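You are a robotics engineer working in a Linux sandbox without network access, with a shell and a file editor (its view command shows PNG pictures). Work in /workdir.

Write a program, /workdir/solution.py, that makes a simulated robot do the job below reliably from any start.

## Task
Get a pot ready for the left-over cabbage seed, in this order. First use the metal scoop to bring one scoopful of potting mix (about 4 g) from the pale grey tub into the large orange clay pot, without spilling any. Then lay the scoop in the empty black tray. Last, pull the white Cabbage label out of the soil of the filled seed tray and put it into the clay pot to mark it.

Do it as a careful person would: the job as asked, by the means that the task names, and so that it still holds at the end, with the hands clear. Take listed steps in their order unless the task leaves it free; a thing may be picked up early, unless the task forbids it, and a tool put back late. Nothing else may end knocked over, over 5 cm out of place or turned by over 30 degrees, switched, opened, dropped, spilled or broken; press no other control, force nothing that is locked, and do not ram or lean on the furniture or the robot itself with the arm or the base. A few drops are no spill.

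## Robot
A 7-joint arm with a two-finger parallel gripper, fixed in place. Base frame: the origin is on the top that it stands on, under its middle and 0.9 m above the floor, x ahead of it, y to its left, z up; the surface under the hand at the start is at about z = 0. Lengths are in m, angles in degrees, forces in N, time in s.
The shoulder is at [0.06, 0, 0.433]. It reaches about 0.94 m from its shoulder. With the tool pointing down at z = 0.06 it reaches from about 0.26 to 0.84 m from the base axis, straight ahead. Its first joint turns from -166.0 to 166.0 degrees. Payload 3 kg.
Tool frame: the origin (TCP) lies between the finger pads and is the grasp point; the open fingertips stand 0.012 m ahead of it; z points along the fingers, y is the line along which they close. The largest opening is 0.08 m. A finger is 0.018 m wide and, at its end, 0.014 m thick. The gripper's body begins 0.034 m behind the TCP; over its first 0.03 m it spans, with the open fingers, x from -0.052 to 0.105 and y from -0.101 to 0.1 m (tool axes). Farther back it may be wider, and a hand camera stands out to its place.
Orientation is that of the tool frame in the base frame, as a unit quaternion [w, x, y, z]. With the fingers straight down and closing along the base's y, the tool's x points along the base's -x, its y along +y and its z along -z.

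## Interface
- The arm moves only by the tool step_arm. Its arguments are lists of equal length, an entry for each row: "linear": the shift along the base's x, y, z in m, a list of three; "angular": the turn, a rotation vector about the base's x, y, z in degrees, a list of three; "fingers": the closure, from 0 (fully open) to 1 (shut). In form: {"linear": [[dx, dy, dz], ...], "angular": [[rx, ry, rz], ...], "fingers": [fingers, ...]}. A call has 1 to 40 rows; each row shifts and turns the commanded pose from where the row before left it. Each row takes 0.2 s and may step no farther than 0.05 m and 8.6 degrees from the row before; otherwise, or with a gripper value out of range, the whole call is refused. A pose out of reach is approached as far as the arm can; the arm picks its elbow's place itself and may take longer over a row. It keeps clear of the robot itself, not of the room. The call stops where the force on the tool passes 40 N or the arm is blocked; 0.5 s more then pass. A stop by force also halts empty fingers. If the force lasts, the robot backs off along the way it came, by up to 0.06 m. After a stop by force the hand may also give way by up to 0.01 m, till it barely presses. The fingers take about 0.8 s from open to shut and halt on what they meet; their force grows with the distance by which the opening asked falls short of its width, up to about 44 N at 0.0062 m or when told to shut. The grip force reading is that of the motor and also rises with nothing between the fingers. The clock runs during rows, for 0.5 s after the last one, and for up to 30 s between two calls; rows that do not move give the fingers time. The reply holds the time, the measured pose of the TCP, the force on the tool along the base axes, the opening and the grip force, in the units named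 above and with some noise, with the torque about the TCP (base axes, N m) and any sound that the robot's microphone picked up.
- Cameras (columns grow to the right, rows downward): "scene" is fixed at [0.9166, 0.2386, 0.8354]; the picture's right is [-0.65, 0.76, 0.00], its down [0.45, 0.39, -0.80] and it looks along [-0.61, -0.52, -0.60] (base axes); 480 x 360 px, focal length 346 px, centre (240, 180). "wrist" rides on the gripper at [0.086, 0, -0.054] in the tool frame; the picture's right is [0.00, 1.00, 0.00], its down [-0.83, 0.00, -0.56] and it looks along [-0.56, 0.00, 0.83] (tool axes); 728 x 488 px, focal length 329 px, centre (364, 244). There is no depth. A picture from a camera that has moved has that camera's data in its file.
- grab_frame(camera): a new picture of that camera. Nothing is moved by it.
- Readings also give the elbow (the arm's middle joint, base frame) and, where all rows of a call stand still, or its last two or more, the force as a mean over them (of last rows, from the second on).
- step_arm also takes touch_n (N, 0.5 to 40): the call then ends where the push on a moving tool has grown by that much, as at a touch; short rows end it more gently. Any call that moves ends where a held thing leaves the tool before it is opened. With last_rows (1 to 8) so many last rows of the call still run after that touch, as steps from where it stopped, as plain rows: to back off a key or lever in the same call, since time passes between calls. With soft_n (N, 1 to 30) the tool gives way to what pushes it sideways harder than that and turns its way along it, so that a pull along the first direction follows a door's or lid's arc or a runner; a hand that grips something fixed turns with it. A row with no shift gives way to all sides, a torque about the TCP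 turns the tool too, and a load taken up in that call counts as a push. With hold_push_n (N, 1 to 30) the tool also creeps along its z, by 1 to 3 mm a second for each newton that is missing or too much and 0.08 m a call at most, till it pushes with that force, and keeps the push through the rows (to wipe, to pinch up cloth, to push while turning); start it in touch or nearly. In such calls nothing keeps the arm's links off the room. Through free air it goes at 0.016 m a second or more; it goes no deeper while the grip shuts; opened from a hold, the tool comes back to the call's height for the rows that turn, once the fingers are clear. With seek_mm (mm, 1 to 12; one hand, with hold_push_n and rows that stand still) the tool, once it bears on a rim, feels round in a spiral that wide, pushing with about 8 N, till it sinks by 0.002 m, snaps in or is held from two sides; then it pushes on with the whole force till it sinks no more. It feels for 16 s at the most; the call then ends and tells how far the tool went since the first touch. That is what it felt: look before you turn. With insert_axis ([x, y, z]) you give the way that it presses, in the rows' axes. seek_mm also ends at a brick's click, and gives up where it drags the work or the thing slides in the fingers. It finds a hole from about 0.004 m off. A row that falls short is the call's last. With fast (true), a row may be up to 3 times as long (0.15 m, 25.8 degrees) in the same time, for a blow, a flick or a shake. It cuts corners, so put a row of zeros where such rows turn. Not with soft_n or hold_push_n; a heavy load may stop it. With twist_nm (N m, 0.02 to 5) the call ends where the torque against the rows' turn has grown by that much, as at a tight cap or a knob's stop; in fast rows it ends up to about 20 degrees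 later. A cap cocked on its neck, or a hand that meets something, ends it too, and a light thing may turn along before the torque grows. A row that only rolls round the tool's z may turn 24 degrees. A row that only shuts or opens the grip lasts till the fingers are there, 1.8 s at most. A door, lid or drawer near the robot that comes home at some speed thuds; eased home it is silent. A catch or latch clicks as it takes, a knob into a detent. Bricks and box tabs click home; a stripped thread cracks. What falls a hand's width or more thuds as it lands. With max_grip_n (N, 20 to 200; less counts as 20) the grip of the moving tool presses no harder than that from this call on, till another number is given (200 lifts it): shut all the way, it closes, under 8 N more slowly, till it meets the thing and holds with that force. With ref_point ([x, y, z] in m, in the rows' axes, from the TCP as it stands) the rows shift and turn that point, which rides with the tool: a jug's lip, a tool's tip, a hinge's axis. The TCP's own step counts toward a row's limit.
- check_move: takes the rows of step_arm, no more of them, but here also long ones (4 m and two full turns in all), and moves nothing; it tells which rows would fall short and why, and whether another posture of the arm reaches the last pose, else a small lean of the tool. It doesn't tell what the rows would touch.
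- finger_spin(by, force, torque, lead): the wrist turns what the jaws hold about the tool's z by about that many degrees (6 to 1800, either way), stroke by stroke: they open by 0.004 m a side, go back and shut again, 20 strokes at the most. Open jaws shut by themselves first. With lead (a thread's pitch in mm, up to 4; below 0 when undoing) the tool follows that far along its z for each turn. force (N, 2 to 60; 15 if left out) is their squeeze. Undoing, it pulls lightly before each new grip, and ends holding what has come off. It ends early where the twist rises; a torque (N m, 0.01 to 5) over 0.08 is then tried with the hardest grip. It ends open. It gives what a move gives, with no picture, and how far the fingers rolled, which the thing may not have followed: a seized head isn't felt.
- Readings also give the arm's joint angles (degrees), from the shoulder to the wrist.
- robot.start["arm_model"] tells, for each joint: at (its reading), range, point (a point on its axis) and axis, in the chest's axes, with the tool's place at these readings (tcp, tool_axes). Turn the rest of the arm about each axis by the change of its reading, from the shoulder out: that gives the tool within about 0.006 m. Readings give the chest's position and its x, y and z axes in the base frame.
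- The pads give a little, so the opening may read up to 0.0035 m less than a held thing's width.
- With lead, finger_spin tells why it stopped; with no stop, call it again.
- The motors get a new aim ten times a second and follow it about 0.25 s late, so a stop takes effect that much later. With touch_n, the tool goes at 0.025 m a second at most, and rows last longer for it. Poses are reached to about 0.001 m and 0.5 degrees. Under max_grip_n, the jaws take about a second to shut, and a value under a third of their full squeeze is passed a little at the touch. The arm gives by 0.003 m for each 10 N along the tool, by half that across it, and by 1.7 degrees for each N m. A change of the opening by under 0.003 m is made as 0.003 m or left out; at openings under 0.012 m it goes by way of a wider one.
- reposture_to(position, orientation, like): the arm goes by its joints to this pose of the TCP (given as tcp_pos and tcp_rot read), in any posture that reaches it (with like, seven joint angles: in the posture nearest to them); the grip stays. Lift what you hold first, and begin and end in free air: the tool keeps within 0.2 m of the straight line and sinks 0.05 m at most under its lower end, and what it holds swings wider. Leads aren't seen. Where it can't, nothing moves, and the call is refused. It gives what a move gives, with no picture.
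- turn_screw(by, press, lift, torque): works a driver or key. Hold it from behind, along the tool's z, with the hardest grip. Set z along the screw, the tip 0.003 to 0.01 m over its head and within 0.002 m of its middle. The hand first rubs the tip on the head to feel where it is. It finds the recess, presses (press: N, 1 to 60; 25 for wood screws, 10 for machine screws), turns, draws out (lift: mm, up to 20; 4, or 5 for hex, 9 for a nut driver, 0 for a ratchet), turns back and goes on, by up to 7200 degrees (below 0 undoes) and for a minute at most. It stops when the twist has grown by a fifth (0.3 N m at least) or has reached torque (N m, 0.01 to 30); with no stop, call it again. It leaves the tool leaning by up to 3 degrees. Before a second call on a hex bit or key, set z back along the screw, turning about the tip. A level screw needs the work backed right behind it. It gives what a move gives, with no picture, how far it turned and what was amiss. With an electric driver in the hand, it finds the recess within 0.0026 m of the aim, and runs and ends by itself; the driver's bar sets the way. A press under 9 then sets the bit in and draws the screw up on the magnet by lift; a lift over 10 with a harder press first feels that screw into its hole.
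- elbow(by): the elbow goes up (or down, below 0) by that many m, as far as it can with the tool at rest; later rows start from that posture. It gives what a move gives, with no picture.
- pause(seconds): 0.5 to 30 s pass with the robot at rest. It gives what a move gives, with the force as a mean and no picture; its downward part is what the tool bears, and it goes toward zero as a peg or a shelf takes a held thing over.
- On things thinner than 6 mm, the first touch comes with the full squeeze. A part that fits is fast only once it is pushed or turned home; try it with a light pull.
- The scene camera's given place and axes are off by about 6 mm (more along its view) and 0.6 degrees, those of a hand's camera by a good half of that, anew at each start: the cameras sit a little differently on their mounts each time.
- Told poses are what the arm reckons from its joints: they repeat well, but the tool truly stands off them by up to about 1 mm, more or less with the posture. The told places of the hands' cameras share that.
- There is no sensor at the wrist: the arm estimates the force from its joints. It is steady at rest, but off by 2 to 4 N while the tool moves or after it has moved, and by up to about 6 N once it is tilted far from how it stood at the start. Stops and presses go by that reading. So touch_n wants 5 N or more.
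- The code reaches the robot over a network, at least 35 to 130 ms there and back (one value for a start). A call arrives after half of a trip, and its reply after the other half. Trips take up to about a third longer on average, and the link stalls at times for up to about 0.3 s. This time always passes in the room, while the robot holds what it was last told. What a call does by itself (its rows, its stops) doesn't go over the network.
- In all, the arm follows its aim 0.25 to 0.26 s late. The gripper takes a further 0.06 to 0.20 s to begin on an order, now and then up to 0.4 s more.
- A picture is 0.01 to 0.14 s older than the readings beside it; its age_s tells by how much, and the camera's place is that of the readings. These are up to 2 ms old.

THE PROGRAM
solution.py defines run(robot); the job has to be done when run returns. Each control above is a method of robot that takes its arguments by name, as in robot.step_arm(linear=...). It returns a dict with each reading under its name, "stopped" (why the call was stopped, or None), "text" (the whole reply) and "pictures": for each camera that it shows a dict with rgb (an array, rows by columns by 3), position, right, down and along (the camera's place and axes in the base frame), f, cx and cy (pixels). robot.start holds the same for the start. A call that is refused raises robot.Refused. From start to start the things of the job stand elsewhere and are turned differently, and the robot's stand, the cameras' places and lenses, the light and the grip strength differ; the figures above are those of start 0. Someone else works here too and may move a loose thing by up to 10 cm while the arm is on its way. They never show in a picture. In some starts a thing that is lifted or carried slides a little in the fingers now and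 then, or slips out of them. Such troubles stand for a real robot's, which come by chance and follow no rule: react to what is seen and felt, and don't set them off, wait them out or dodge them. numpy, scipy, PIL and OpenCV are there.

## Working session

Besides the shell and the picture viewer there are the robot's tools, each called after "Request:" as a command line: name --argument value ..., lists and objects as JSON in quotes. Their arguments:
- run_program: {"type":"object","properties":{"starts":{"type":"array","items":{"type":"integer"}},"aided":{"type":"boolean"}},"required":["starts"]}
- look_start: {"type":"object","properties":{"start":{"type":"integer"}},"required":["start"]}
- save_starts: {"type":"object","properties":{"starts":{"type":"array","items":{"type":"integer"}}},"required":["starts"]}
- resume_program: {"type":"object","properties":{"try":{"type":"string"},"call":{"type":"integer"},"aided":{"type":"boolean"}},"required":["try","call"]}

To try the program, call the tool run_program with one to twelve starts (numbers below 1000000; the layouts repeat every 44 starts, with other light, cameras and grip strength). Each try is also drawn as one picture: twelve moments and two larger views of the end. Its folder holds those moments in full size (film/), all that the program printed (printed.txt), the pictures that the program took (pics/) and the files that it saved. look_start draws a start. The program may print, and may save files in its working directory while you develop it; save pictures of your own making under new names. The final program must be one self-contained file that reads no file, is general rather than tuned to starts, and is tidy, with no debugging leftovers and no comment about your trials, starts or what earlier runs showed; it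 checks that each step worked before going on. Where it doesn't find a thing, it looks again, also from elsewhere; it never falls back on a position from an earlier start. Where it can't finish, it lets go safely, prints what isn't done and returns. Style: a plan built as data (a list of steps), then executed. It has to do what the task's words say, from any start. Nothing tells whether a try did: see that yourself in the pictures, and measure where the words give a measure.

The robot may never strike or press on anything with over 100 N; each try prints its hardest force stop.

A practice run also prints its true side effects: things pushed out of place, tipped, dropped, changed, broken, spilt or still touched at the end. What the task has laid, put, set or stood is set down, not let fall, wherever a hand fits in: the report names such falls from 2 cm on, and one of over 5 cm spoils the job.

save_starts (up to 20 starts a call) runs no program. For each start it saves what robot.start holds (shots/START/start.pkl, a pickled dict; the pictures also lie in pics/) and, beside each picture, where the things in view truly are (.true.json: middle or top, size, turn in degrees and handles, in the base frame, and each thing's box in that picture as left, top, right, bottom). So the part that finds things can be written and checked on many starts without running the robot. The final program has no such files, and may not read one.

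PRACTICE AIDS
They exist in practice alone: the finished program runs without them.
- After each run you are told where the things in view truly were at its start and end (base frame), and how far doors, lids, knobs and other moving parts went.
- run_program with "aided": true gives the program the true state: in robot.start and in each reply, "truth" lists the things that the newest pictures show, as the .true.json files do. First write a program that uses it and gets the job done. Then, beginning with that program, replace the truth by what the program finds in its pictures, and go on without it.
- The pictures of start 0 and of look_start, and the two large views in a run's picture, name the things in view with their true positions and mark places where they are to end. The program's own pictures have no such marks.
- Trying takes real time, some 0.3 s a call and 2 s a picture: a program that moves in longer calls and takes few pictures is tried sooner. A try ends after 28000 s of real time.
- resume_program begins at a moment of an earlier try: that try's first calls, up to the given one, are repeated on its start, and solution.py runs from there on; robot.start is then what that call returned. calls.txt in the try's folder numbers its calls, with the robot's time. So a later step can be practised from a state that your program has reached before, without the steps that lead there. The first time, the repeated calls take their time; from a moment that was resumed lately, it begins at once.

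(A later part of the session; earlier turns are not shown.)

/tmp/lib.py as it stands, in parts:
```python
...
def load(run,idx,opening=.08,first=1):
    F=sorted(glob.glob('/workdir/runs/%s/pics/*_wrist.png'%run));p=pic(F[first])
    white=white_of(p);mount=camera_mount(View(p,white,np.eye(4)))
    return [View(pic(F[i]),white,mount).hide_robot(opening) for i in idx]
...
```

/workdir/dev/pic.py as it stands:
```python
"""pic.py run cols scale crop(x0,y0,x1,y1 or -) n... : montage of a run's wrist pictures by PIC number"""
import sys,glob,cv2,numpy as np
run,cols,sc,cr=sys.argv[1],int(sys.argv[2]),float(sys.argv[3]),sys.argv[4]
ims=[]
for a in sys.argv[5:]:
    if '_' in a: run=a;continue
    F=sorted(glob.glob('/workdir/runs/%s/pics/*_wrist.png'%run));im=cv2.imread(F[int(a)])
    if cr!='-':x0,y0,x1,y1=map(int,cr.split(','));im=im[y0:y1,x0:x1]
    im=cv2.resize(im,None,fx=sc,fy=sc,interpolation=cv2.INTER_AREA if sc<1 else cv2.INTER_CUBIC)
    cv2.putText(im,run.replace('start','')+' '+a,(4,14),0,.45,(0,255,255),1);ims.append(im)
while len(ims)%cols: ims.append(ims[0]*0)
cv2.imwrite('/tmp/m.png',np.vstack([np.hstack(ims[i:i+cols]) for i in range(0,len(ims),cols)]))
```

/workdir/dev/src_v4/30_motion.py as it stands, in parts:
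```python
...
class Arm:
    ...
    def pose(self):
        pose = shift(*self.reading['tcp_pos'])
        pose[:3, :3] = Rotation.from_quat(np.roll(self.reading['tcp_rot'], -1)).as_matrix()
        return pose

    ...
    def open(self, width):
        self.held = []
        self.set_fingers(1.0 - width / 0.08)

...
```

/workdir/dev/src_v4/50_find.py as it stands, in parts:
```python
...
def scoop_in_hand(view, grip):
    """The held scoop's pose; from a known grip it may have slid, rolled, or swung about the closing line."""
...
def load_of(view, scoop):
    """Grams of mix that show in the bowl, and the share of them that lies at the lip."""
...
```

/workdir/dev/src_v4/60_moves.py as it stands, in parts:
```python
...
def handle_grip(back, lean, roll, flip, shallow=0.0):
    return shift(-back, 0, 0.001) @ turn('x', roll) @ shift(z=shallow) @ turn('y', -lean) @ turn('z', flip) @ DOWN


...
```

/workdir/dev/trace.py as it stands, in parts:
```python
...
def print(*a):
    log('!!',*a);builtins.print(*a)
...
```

Request:
run_program --starts '[9001,9052,9103,9154,9205,9256,9307,9358,9409,9460,9511,9562]'

```text
start 9001: the program ran to its end; ended at 382 s after 274 calls; force stops 0; side effects: none; picture: runs/055_start9001/film.png
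truly, at the start (base frame, m): potting scoop middle [0.464, -0.218, 0.021], turned -122.0 degrees; potting mix tub middle [0.615, -0.329, 0.056], turned 143.0 degrees; clay plant pot middle [0.786, -0.501, 0.07], turned -97.0 degrees; spare flat middle [0.382, -0.537, 0.029], turned -45.0 degrees; cabbage label middle [0.917, -0.089, 0.09], turned -36.0 degrees
truly, at the end (base frame, m): potting scoop middle [0.449, -0.598, 0.025], turned 135.0 degrees; potting mix tub middle [0.615, -0.329, 0.056], turned 143.0 degrees; clay plant pot middle [0.786, -0.501, 0.07], turned -97.0 degrees; spare flat middle [0.382, -0.537, 0.029], turned -45.0 degrees; cabbage cell insert middle [0.702, 0.01, 0.043], turned -36.0 degrees
truly, parts that move: wand valve turns from 0 (shut) to 90 (open) degrees: -0 at the start, -0 to -0 on the way, -0 at the end
Done.

start 9052: the program ran to its end; ended at 369 s after 261 calls; force stops 0; side effects: none; picture: runs/055_start9052/film.png
truly, at the start (base frame, m): potting scoop middle [0.301, 0.162, 0.021], turned -10.0 degrees; potting mix tub middle [0.557, 0.223, 0.056], turned 155.0 degrees; clay plant pot middle [0.826, 0.248, 0.07], turned -107.0 degrees; spare flat middle [0.6, -0.06, 0.029], turned 0.0 degrees; cabbage label middle [0.662, 0.635, 0.09], turned 9.0 degrees
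truly, at the end (base frame, m): potting scoop middle [0.514, -0.035, 0.025], turned -15.0 degrees; potting mix tub middle [0.557, 0.223, 0.056], turned 155.0 degrees; clay plant pot middle [0.826, 0.248, 0.07], turned -107.0 degrees; spare flat middle [0.6, -0.06, 0.029], turned 0.0 degrees; cabbage label middle [0.823, 0.25, 0.029], turned 107.0 degrees; green plant pot middle [0.95, 0.05, 0.044], turned 0.0 degrees
truly, parts that move: wand valve turns from 0 (shut) to 90 (open) degrees: -0 at the start, -0 to -0 on the way, -0 at the end
bring_scoop_into_reach: the scoop was not where it had been
take_scoop: it slipped out of the fingers
Done.

start 9103: the program ran to its end; ended at 649 s after 456 calls; force stops 0; side effects: none; picture: runs/055_start9103/film.png
truly, at the start (base frame, m): potting scoop middle [0.3, 0.245, 0.021], turned 100.0 degrees; potting mix tub middle [0.474, 0.202, 0.056], turned 119.0 degrees; clay plant pot middle [0.787, 0.22, 0.07], turned -60.0 degrees; spare flat middle [0.5, -0.06, 0.029], turned 0.0 degrees; cabbage label middle [0.562, 0.635, 0.09], turned 9.0 degrees; cabbage cell insert middle [0.335, 0.552, 0.043], turned 9.0 degrees; cabbage seed tray middle [0.335, 0.552, 0.029], turned 9.0 degrees
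truly, at the end (base frame, m): potting scoop middle [0.46, -0.063, 0.025], turned 0.0 degrees; potting mix tub middle [0.473, 0.203, 0.056], turned 119.0 degrees; clay plant pot middle [0.787, 0.22, 0.07], turned -60.0 degrees; spare flat middle [0.5, -0.06, 0.029], turned 0.0 degrees; cabbage label middle [0.788, 0.222, 0.037], turned 33.0 degrees; green plant pot middle [0.85, 0.05, 0.044], turned 0.0 degrees; watering wand middle [1.039, 0.213, 0.058], turned 0.0 degrees
truly, parts that move: wand valve turns from 0 (shut) to 90 (open) degrees: -0 at the start, -0 to -0 on the way, -0 at the end
lay_scoop: it is out of reach
Done.

start 9154: the program ran to its end; ended at 514 s after 330 calls; force stops 0; side effects: none; picture: runs/055_start9154/film.png
truly, at the start (base frame, m): potting scoop middle [0.328, 0.262, 0.021], turned -38.0 degrees; potting mix tub middle [0.637, 0.194, 0.056], turned -14.0 degrees; clay plant pot middle [0.839, 0.257, 0.07], turned -78.0 degrees; spare flat middle [0.6, -0.06, 0.029], turned 0.0 degrees; cabbage label middle [0.662, 0.635, 0.09], turned 9.0 degrees
truly, at the end (base frame, m): potting scoop middle [0.511, -0.058, 0.025], turned 0.0 degrees; potting mix tub middle [0.637, 0.194, 0.056], turned -14.0 degrees; clay plant pot middle [0.839, 0.257, 0.07], turned -78.0 degrees; spare flat middle [0.6, -0.06, 0.029], turned 0.0 degrees; cabbage label middle [0.834, 0.253, 0.03], turned 161.0 degrees
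truly, parts that move: wand valve turns from 0 (shut) to 90 (open) degrees: -0 at the start, -0 to -0 on the way, -0 at the end
Done.

start 9205: the program ran to its end; ended at 281 s after 196 calls; force stops 0; side effects: none; picture: runs/055_start9205/film.png
truly, at the start (base frame, m): potting scoop middle [0.227, -0.066, 0.021], turned 68.0 degrees; potting mix tub middle [0.602, 0.123, 0.056], turned 93.0 degrees; clay plant pot middle [0.864, 0.256, 0.07], turned 40.0 degrees; spare flat middle [0.6, -0.11, 0.029], turned 0.0 degrees; cabbage label middle [0.662, 0.585, 0.09], turned 9.0 degrees
truly, at the end (base frame, m): potting scoop middle [0.514, -0.116, 0.025], turned 0.0 degrees; potting mix tub middle [0.602, 0.123, 0.056], turned 93.0 degrees; clay plant pot middle [0.864, 0.256, 0.07], turned 40.0 degrees; spare flat middle [0.6, -0.11, 0.029], turned 0.0 degrees; cabbage label middle [0.868, 0.259, 0.029], turned 81.0 degrees
truly, parts that move: wand valve turns from 0 (shut) to 90 (open) degrees: -0 at the start, -0 to -0 on the way, -0 at the end
take_scoop: it slipped out of the fingers
take_scoop: it slipped out of the fingers
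Done.

start 9256: the program ran to its end; ended at 394 s after 295 calls; force stops 0; side effects: none; picture: runs/055_start9256/film.png
truly, at the start (base frame, m): potting scoop middle [0.35, -0.113, 0.021], turned -135.0 degrees; potting mix tub middle [0.315, -0.414, 0.056], turned -155.0 degrees; clay plant pot middle [0.29, -0.654, 0.07], turned -98.0 degrees; spare flat middle [0.04, -0.5, 0.029], turned -90.0 degrees; cabbage label middle [0.735, -0.562, 0.09], turned -81.0 degrees
truly, at the end (base frame, m): potting scoop middle [0.032, -0.454, 0.025], turned -90.0 degrees; potting mix tub middle [0.315, -0.414, 0.056], turned -155.0 degrees; clay plant pot middle [0.29, -0.654, 0.07], turned -98.0 degrees; spare flat middle [0.04, -0.5, 0.029], turned -90.0 degrees; cabbage cell insert middle [0.653, -0.335, 0.043], turned -81.0 degrees
pull_label: the label is wedged in the soil
Done.

start 9307: the program ran to its end; ended at 688 s after 469 calls; force stops 0; side effects: none; picture: runs/055_start9307/film.png
truly, at the start (base frame, m): potting scoop middle [0.37, 0.248, 0.021], turned -94.0 degrees; potting mix tub middle [0.593, 0.198, 0.056], turned 109.0 degrees; clay plant pot middle [0.918, 0.221, 0.07], turned -137.0 degrees; spare flat middle [0.6, -0.06, 0.029], turned 0.0 degrees; cabbage label middle [0.662, 0.635, 0.09], turned 9.0 degrees
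truly, at the end (base frame, m): potting scoop middle [0.516, -0.034, 0.025], turned -15.0 degrees; potting mix tub middle [0.593, 0.198, 0.056], turned 109.0 degrees; clay plant pot middle [0.918, 0.221, 0.07], turned -137.0 degrees; spare flat middle [0.6, -0.06, 0.029], turned 0.0 degrees; cabbage label middle [0.918, 0.216, 0.035], turned -159.0 degrees; cabbage cell insert middle [0.436, 0.551, 0.043], turned 9.0 degrees
truly, parts that move: wand valve turns from 0 (shut) to 90 (open) degrees: -0 at the start, -0 to -0 on the way, -0 at the end
bring_scoop_into_reach: the scoop was not where it had been
pull_label: the label is wedged in the soil
Done.

start 9358: the program ran to its end; ended at 258 s after 165 calls; force stops 0; side effects: none; picture: runs/055_start9358/film.png
truly, at the start (base frame, m): potting scoop middle [0.341, 0.233, 0.021], turned -121.0 degrees; potting mix tub middle [0.573, 0.196, 0.056], turned -16.0 degrees; clay plant pot middle [0.91, 0.234, 0.07], turned -154.0 degrees; spare flat middle [0.6, -0.06, 0.029], turned 0.0 degrees; cabbage label middle [0.662, 0.635, 0.09], turned 9.0 degrees
truly, at the end (base frame, m): potting scoop middle [0.514, -0.063, 0.025], turned 0.0 degrees; potting mix tub middle [0.573, 0.196, 0.056], turned -16.0 degrees; clay plant pot middle [0.91, 0.234, 0.07], turned -154.0 degrees; spare flat middle [0.6, -0.06, 0.029], turned 0.0 degrees; cabbage label middle [0.907, 0.23, 0.03], turned -178.0 degrees; green plant pot middle [0.95, 0.05, 0.044], turned 0.0 degrees
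truly, parts that move: wand valve turns from 0 (shut) to 90 (open) degrees: -0 at the start, -0 to -0 on the way, -0 at the end
Done.

start 9409: the program ran to its end; ended at 294 s after 200 calls; force stops 0; side effects: none; picture: runs/055_start9409/film.png
truly, at the start (base frame, m): potting scoop middle [0.295, 0.096, 0.021], turned -26.0 degrees; potting mix tub middle [0.4, -0.145, 0.056], turned 40.0 degrees; clay plant pot middle [0.728, -0.364, 0.07], turned 62.0 degrees; spare flat middle [0.347, -0.431, 0.029], turned -45.0 degrees; cabbage label middle [0.882, 0.017, 0.09], turned -36.0 degrees
truly, at the end (base frame, m): potting scoop middle [0.313, -0.4, 0.025], turned -45.0 degrees; potting mix tub middle [0.4, -0.145, 0.056], turned 40.0 degrees; clay plant pot middle [0.728, -0.364, 0.07], turned 62.0 degrees; spare flat middle [0.347, -0.431, 0.029], turned -45.0 degrees; cabbage label middle [0.73, -0.363, 0.038], turned 84.0 degrees
bring_scoop_into_reach: the scoop was not where it had been
Done.

start 9460: the program ran to its end; ended at 408 s after 281 calls; force stops 0; side effects: none; picture: runs/055_start9460/film.png
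truly, at the start (base frame, m): potting scoop middle [0.328, 0.006, 0.021], turned 102.0 degrees; potting mix tub middle [0.397, -0.303, 0.056], turned -98.0 degrees; clay plant pot middle [0.376, -0.776, 0.07], turned 163.0 degrees; spare flat middle [0.09, -0.45, 0.029], turned -90.0 degrees; cabbage label middle [0.785, -0.512, 0.09], turned -81.0 degrees
truly, at the end (base frame, m): potting scoop middle [0.091, -0.406, 0.025], turned -90.0 degrees; potting mix tub middle [0.397, -0.303, 0.056], turned -98.0 degrees; clay plant pot middle [0.376, -0.776, 0.07], turned 163.0 degrees; spare flat middle [0.09, -0.45, 0.029], turned -90.0 degrees; cabbage label middle [0.377, -0.779, 0.036], turned -14.0 degrees; green plant pot middle [0.2, -0.8, 0.044], turned -90.0 degrees; watering wand middle [0.362, -0.989, 0.058], turned -90.0 degrees
truly, parts that move: wand valve turns from 0 (shut) to 90 (open) degrees: -0 at the start, -0 to -0 on the way, -0 at the end
pull_label: the label is wedged in the soil
Done.

start 9511: the program ran to its end; ended at 396 s after 267 calls; force stops 0; side effects: none; picture: runs/055_start9511/film.png
truly, at the start (base frame, m): potting scoop middle [0.196, 0.154, 0.021], turned 116.0 degrees; potting mix tub middle [0.576, 0.241, 0.056], turned 18.0 degrees; clay plant pot middle [0.865, 0.239, 0.07], turned 110.0 degrees; spare flat middle [0.6, -0.06, 0.029], turned 0.0 degrees; cabbage label middle [0.662, 0.635, 0.09], turned 9.0 degrees
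truly, at the end (base frame, m): potting scoop middle [0.516, -0.065, 0.025], turned 0.0 degrees; potting mix tub middle [0.576, 0.241, 0.056], turned 19.0 degrees; clay plant pot middle [0.865, 0.239, 0.07], turned 110.0 degrees; spare flat middle [0.6, -0.06, 0.029], turned 0.0 degrees; cabbage label middle [0.865, 0.241, 0.036], turned 60.0 degrees; green plant pot middle [0.95, 0.05, 0.044], turned 0.0 degrees
Done.

start 9562: the program ran to its end; ended at 335 s after 234 calls; force stops 0; side effects: none; picture: runs/055_start9562/film.png
truly, at the start (base frame, m): potting scoop middle [0.23, -0.043, 0.021], turned -117.0 degrees; potting mix tub middle [0.556, -0.253, 0.056], turned 140.0 degrees; clay plant pot middle [0.799, -0.482, 0.07], turned 2.0 degrees; spare flat middle [0.382, -0.467, 0.029], turned -45.0 degrees; cabbage label middle [0.917, -0.018, 0.09], turned -36.0 degrees
truly, at the end (base frame, m): potting scoop middle [0.298, -0.437, 0.025], turned -30.0 degrees; potting mix tub middle [0.556, -0.253, 0.056], turned 140.0 degrees; clay plant pot middle [0.799, -0.482, 0.07], turned 2.0 degrees; spare flat middle [0.382, -0.467, 0.029], turned -45.0 degrees; cabbage label middle [0.802, -0.486, 0.032], turned -1.0 degrees; green plant pot middle [0.707, -0.636, 0.044], turned -45.0 degrees; watering wand middle [0.956, -0.654, 0.058], turned -45.0 degrees; wand valve middle [1.134, -0.43, 0.054], turned to -0.0 degrees (shut 0.0, open 90.0)
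truly, parts that move: wand valve turns from 0 (shut) to 90 (open) degrees: -0 at the start, -0 to -0 on the way, -0 at the end
bring_scoop_into_reach: the scoop was not where it had been
Done.
```

```bash
cd /workdir && cat dev/proof.py dev/ends.py && python3 dev/proof.py 055
```

```text
"""proof.py RUN: for each try, the last weighing picture and the last picture into the pot"""
import sys,glob,json,re,cv2,numpy as np
exec(''.join(open(f).read() for f in sorted(glob.glob('/workdir/src/[1-7]*.py'))))
def pic(f):
    j=json.load(open(f[:-4]+'.json'));j=j.get('camera',j) if isinstance(j.get('camera'),dict) else j
    j['rgb']=cv2.imread(f)[...,::-1];return j
tiles=[]
for d in sorted(glob.glob('/workdir/runs/%s_start*'%sys.argv[1]),key=lambda d:int(d.split('start')[1])):
    F=sorted(glob.glob(d+'/pics/*_wrist.png'));P=[pic(f) for f in F]
    white=white_of(P[1]);mount=camera_mount(View(P[1],white,np.eye(4)))
    V=[View(p,white,mount) for p in P]
    # weighing pictures: fingers near level, high
    W=[i for i,v in enumerate(V) if abs(v.tool[2,2])<.35 and v.tool[2,3]>.15 and i>4]
    grip=handle_grip(.05,57,0,180);loads=[]
    for i in W[::-1]:
        fit=scoop_in_hand(V[i].hide_robot(.021),grip)
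        if fit.edge>.55 and -35<np.degrees(np.arcsin(-fit.pose[2,0]))<-22:
            if loads and i!=loads[-1][0]-1:break
            loads.append((i,load_of(V[i],fit.pose)[0]))
    g=np.mean(sorted(l for _,l in loads)[-3:]) if loads else 0
    a=P[loads[0][0] if loads else 0]['rgb'][0:330,199:529]
    best=None
    for i in range(len(V)-1,len(V)-6,-1):
        m=(V[i].tinted(orange)>.8).astype(np.uint8);n,_,st,c=cv2.connectedComponentsWithStats(m)
        if n<2:continue
        k=1+st[1:,4].argmax();x,y,w,h,ar=st[k]
        if x>3 and x+w<725 and ar>9000 and abs(w/h-1)<.9:best=(i,x,y,w,h);break
    i,x,y,w,h=best or (len(V)-1,0,0,728,488);s=max(w,h)
    b=np.zeros((s,s,3),np.uint8);b[:h,:w]=P[i]['rgb'][y:y+h,x:x+w]
    b=(255*(b/255.)**.6).astype(np.uint8)
    t=np.hstack([cv2.resize(np.ascontiguousarray(q),(270,270),interpolation=cv2.INTER_AREA) for q in(a,b)])[...,::-1].copy()
    cv2.putText(t,'%s %.1f g'%(d.split('start')[1],g),(4,18),0,.6,(0,255,255),2);tiles.append(t);print(d.split('start')[1],'%.2f'%g,end='; ')
while len(tiles)%3:tiles.append(tiles[0]*0)
cv2.imwrite('/tmp/m.png',np.vstack([np.hstack(tiles[i:i+3]) for i in range(0,len(tiles),3)]))
"""ends.py RUNNO starts... : the two large end views of each try"""
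import sys,cv2,numpy as np
ims=[]
for s in sys.argv[2:]:
    im=cv2.imread('/workdir/runs/%s_start%s/film.png'%(sys.argv[1],s))[600:]
    im=np.hstack([im[:,50:590],im[:,660:1260]]);im=cv2.resize(im,None,fx=.75,fy=.75,interpolation=cv2.INTER_AREA)
    cv2.putText(im,s,(4,24),0,.9,(0,0,255),2);ims.append(im)
if len(ims)%2:ims.append(ims[0]*0)
cv2.imwrite('/tmp/m.png',np.vstack([np.hstack(ims[i:i+2]) for i in range(0,len(ims),2)]))
9001 3.94; 9052 4.00; 9103 1.65; 9154 3.60; 9205 4.51; 9256 4.44; 9307 3.77; 9358 3.92; 9409 3.95; 9460 4.06; 9511 4.06; 9562 4.23; 
```

View /tmp/m.png

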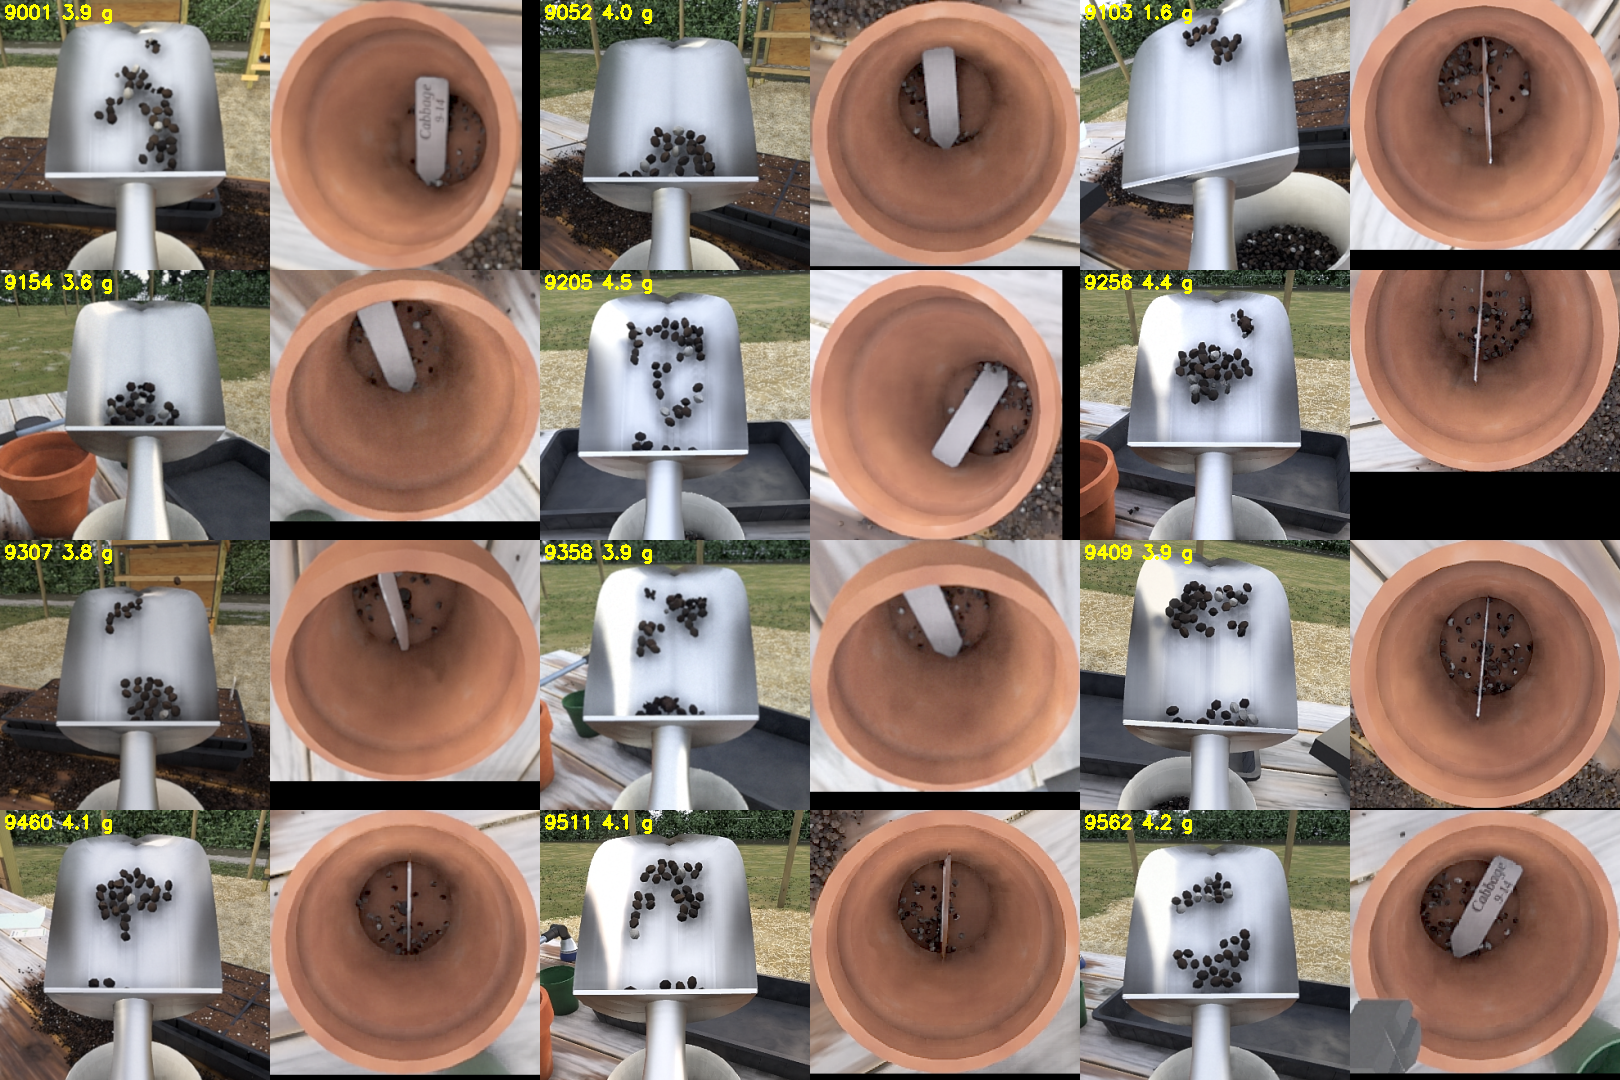

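```bash
cd /workdir && python3 - <<'E'
exec(open('/tmp/lib.py').read())
run='055_start9103'
F=sorted(glob.glob('/workdir/runs/%s/pics/*_wrist.png'%run))
V=load(run,range(len(F)),.021)
for i,v in enumerate(V):
    s=''
    if abs(v.tool[2,2])<.5 and v.tool[2,3]>.15 and i>4:
        best=max((scoop_in_hand(v,handle_grip(.05,57,r,180)) for r in (0,-11,-22,11,22)),key=lambda f:f.edge)
        if best.edge>.55: s='edge %.2f pitch %.0f load %.2f lip %.2f'%(best.edge,np.degrees(np.arcsin(-best.pose[2,0])),*load_of(v,best.pose))
    print(i,F[i].split('/')[-1][:3],v.tool[:3,3],'%.2f'%v.tool[2,2],s)
E
```

```text
0 000 [0.302 0.279 0.359] -1.00 
1 001 [0.302 0.279 0.359] -1.00 
2 003 [0.302 0.279 0.359] -1.00 
3 009 [0.421 0.334 0.563] -0.89 
4 014 [0.426 0.47  0.568] -0.92 
5 020 [0.447 0.186 0.402] -0.76 
6 026 [ 0.657 -0.009  0.569] -0.93 
7 033 [0.378 0.356 0.231] -0.73 
8 039 [0.285 0.318 0.136] -1.00 
9 044 [0.283 0.319 0.065] -1.00 
10 059 [ 0.445 -0.066  0.263] -0.99 
11 065 [ 0.519 -0.072  0.136] -0.54 
12 070 [ 0.517 -0.071  0.066] -0.54 
13 076 [ 0.517 -0.071  0.136] -0.54 
14 082 [0.55  0.108 0.162] -0.37 edge 0.81 pitch -10 load 0.00 lip 0.00
15 086 [0.528 0.131 0.286] -0.99 
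16 094 [0.564 0.089 0.263] -0.03 edge 0.81 pitch -30 load 4.70 lip 0.40
17 097 [0.564 0.09  0.263] -0.03 edge 0.85 pitch -30 load 4.64 lip 0.34
18 100 [0.564 0.089 0.264] -0.02 edge 0.84 pitch -30 load 4.69 lip 0.32
19 104 [0.564 0.09  0.264] -0.03 edge 0.84 pitch -30 load 4.91 lip 0.16
20 107 [0.564 0.09  0.263] -0.02 edge 0.83 pitch -30 load 4.73 lip 0.04
21 113 [0.548 0.107 0.161] -0.36 edge 0.78 pitch -8 load 4.19 lip 0.04
22 116 [0.578 0.072 0.191] -0.73 
23 124 [0.583 0.068 0.153] -0.39 edge 0.82 pitch -9 load 0.00 lip 0.00
24 126 [0.583 0.068 0.153] -0.39 edge 0.81 pitch -9 load 0.00 lip 0.00
25 132 [0.522 0.09  0.162] -0.36 edge 0.78 pitch -10 load 0.00 lip 0.00
26 135 [0.509 0.119 0.286] -0.98 
27 142 [0.535 0.066 0.205] -0.04 edge 0.87 pitch -29 load 1.48 lip 0.89
28 146 [0.534 0.066 0.206] -0.04 edge 0.86 pitch -29 load 1.49 lip 0.88
29 149 [0.534 0.066 0.206] -0.04 edge 0.87 pitch -29 load 1.53 lip 0.74
30 152 [0.535 0.065 0.206] -0.04 edge 0.86 pitch -29 load 1.63 lip 0.38
31 155 [0.534 0.065 0.206] -0.04 edge 0.88 pitch -29 load 1.63 lip 0.38
32 159 [0.534 0.066 0.206] -0.05 edge 0.87 pitch -29 load 1.59 lip 0.37
33 162 [0.534 0.065 0.205] -0.04 edge 0.90 pitch -29 load 1.60 lip 0.38
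34 165 [0.535 0.066 0.205] -0.04 edge 0.87 pitch -29 load 1.60 lip 0.38
35 171 [0.548 0.107 0.163] -0.35 edge 0.86 pitch -10 load 1.65 lip 0.38
36 174 [0.58  0.073 0.194] -0.74 
37 181 [0.582 0.07  0.154] -0.39 edge 0.84 pitch -8 load 0.00 lip 0.00
38 183 [0.582 0.07  0.154] -0.39 edge 0.83 pitch -8 load 0.00 lip 0.00
39 189 [0.524 0.091 0.163] -0.35 edge 0.83 pitch -10 load 0.00 lip 0.00
40 192 [0.509 0.119 0.285] -0.99 
41 199 [0.534 0.068 0.205] -0.00 edge 0.83 pitch -30 load 2.25 lip 0.44
42 202 [0.534 0.068 0.204] -0.00 edge 0.83 pitch -30 load 2.23 lip 0.45
43 205 [0.534 0.069 0.205] -0.00 edge 0.82 pitch -30 load 2.50 lip 0.48
44 209 [0.533 0.068 0.204] -0.00 edge 0.85 pitch -30 load 3.19 lip 0.22
45 212 [0.534 0.067 0.204] -0.01 edge 0.85 pitch -30 load 3.00 lip 0.00
46 217 [0.549 0.107 0.163] -0.35 edge 0.80 pitch -9 load 2.31 lip 0.00
47 220 [0.58  0.071 0.193] -0.73 
48 227 [0.584 0.069 0.153] -0.37 edge 0.82 pitch -8 load 0.00 lip 0.00
49 229 [0.584 0.069 0.153] -0.37 edge 0.82 pitch -8 load 0.00 lip 0.00
50 235 [0.549 0.11  0.163] -0.34 edge 0.83 pitch -10 load 0.00 lip 0.00
51 238 [0.529 0.132 0.286] -0.99 
52 245 [0.569 0.086 0.267] -0.03 edge 0.76 pitch -28 load 2.03 lip 0.79
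53 248 [0.569 0.088 0.267] -0.02 edge 0.75 pitch -28 load 2.03 lip 0.78
54 251 [0.569 0.086 0.267] -0.03 edge 0.79 pitch -28 load 2.21 lip 0.75
55 254 [0.568 0.088 0.266] -0.02 edge 0.78 pitch -29 load 2.49 lip 0.68
56 257 [0.568 0.087 0.267] -0.03 edge 0.84 pitch -28 load 2.52 lip 0.58
57 261 [0.569 0.087 0.266] -0.03 edge 0.84 pitch -28 load 2.75 lip 0.38
58 264 [0.569 0.088 0.267] -0.03 edge 0.81 pitch -28 load 3.03 lip 0.00
59 269 [0.549 0.108 0.162] -0.32 edge 0.82 pitch -10 load 3.07 lip 0.00
60 272 [0.58  0.073 0.195] -0.73 
61 279 [0.583 0.07  0.155] -0.36 edge 0.76 pitch -8 load 0.00 lip 0.00
62 281 [0.583 0.07  0.155] -0.36 edge 0.76 pitch -8 load 0.00 lip 0.00
63 286 [0.55  0.107 0.164] -0.33 edge 0.79 pitch -9 load 0.00 lip 0.00
64 290 [0.528 0.132 0.287] -0.99 
65 296 [0.566 0.09  0.266] 0.00 edge 0.69 pitch -28 load 5.18 lip 0.39
66 299 [0.566 0.09  0.266] 0.01 edge 0.77 pitch -29 load 5.18 lip 0.38
67 303 [0.566 0.09  0.266] 0.01 edge 0.74 pitch -29 load 5.59 lip 0.25
68 306 [0.566 0.089 0.266] 0.00 edge 0.74 pitch -28 load 5.85 lip 0.17
69 309 [0.566 0.09  0.266] 0.01 edge 0.72 pitch -29 load 5.98 lip 0.00
70 314 [0.551 0.109 0.164] -0.32 edge 0.77 pitch -10 load 6.09 lip 0.00
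71 317 [0.581 0.074 0.197] -0.72 
72 324 [0.583 0.07  0.155] -0.34 edge 0.77 pitch -8 load 0.00 lip 0.00
73 326 [0.583 0.07  0.155] -0.34 edge 0.76 pitch -8 load 0.00 lip 0.00
74 331 [0.55  0.108 0.163] -0.30 edge 0.72 pitch -10 load 0.00 lip 0.00
75 334 [0.529 0.133 0.286] -0.98 
76 341 [0.565 0.09  0.266] 0.04 edge 0.57 pitch -32 load 7.46 lip 0.25
77 346 [0.551 0.109 0.165] -0.30 edge 0.63 pitch -9 load 6.96 lip 0.29
78 349 [0.58  0.075 0.195] -0.70 
79 356 [0.583 0.071 0.155] -0.31 
80 358 [0.583 0.071 0.155] -0.31 
81 363 [0.524 0.091 0.164] -0.29 edge 0.66 pitch -9 load 0.00 lip 0.00
82 366 [0.508 0.122 0.287] -0.98 
83 373 [0.533 0.07  0.264] 0.07 edge 0.61 pitch -31 load 4.13 lip 0.42
84 376 [0.533 0.071 0.265] 0.08 edge 0.59 pitch -39 load 5.30 lip 0.18
85 379 [0.533 0.071 0.265] 0.08 edge 0.57 pitch -39 load 5.59 lip 0.21
86 382 [0.533 0.071 0.265] 0.08 
87 385 [0.533 0.071 0.265] 0.08 edge 0.56 pitch -31 load 3.57 lip 0.02
88 390 [0.76  0.099 0.192] -0.26 edge 0.60 pitch -10 load 3.77 lip 0.11
89 394 [0.745 0.058 0.222] -0.67 
90 400 [0.745 0.056 0.181] -0.29 
91 415 [ 0.444 -0.076  0.263] -0.99 
92 420 [ 0.513 -0.062  0.136] -0.54 
93 424 [ 0.512 -0.061  0.066] -0.53 
94 433 [ 0.53  -0.064  0.182] -0.54 
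95 436 [ 0.529 -0.062  0.1  ] -0.56 
96 442 [ 0.531 -0.061  0.179] -0.55 
97 447 [0.323 0.518 0.474] -0.96 
98 452 [0.408 0.529 0.339] -0.99 
99 458 [0.514 0.451 0.331] -0.92 
100 463 [0.517 0.579 0.263] -0.95 
101 468 [0.491 0.626 0.264] -0.95 
102 473 [0.569 0.564 0.262] -0.95 
103 478 [0.561 0.63  0.192] -0.94 
104 491 [0.791 0.223 0.284] -1.00 
105 494 [0.792 0.224 0.195] -1.00 
106 501 [0.792 0.223 0.285] -1.00 
```

```bash
cd /workdir && python3 dev/ends.py 055 9001 9052 9103 9154 9205 9256 && cp /tmp/m.png /tmp/e1.png && python3 dev/ends.py 055 9307 9358 9409 9460 9511 9562 && cp /tmp/m.png /tmp/e2.png
```

```text
(no output)
```

```bash
cd /workdir && python3 dev/pic.py 055_start9103 3 1.3 170,0,560,340 83 85 87 88 90 106
```

```text
(no output)
```

View /tmp/m.png

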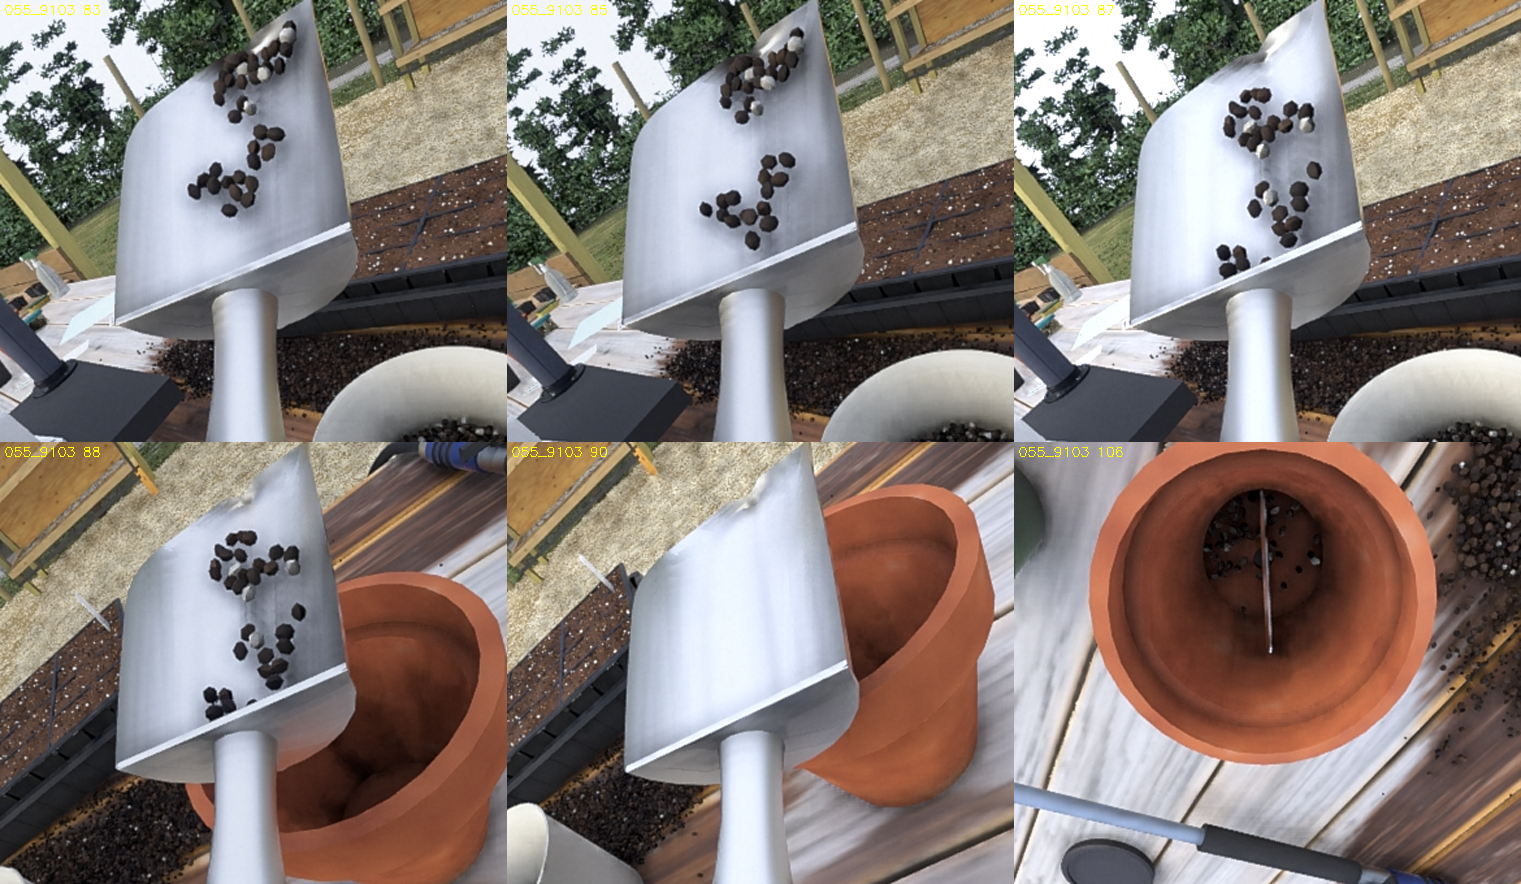

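View /tmp/e1.png

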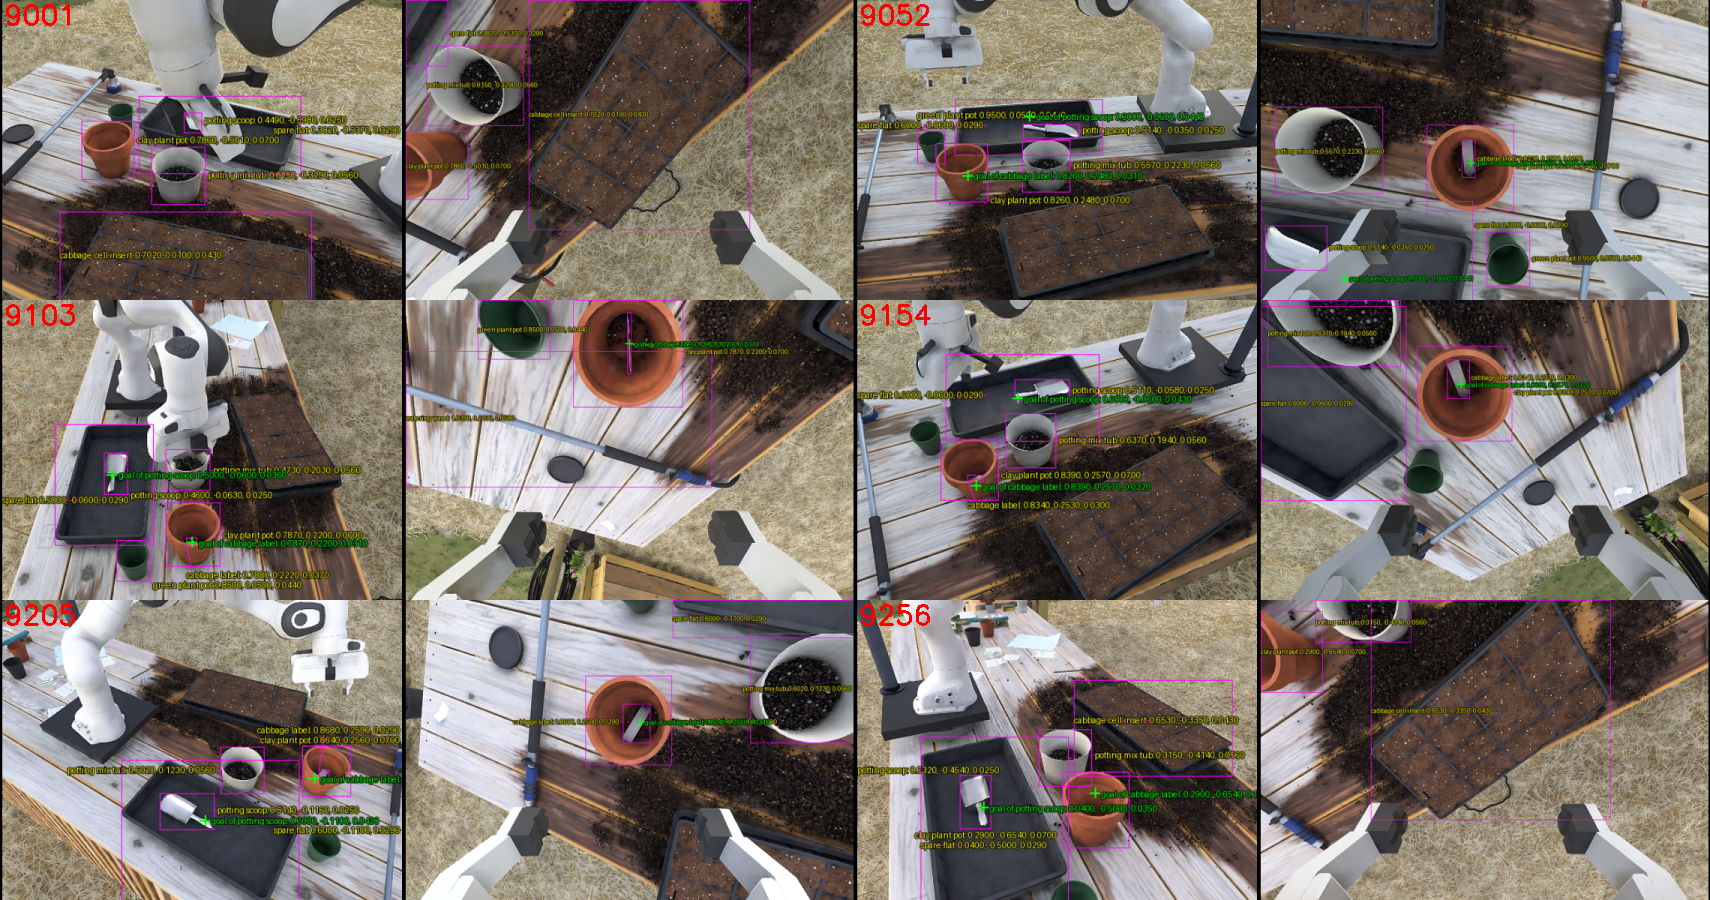

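View /tmp/e2.png

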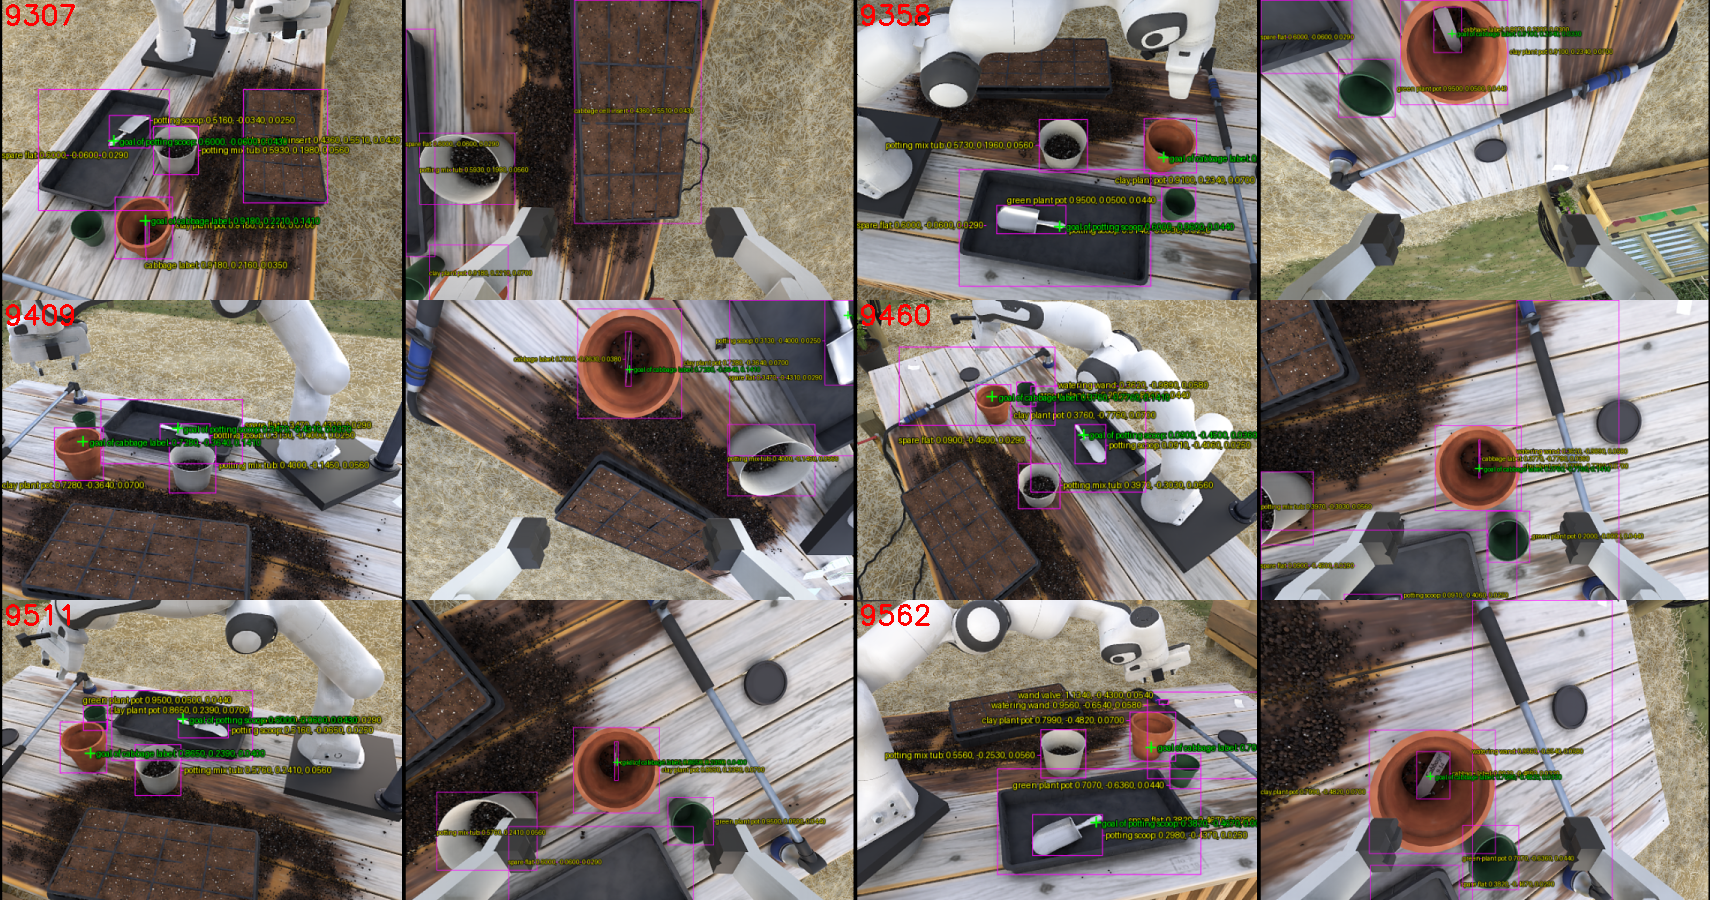

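```bash
cd /workdir && cmp solution.py runs/055_start9001/solution.py && echo "same file as tested" && grep -n -i -E "trial|start [0-9]|debug|truth|pickle|log\(" solution.py; tail -22 solution.py
```

```text
same file as tested


def run(robot):
    job, tried = Job(robot), Counter()
    while steps := open_steps(job):
        step = steps[0]
        if tried[step] == step.attempts:
            with suppress(Setback, robot.Refused):
                let_go(job)
                if FOUND in job.facts:
                    restore_seed_tray(job)
            print('Not done:', ', '.join(step.result for step in steps))
            return
        tried[step] += 1
        try:
            step.action(job)
            job.facts.add(step.result)
        except (Setback, robot.Refused) as trouble:
            print(f'{step.action.__name__}: {trouble}')
            with suppress(Setback, robot.Refused):
                recover(job, trouble)
    print('Done.')
```

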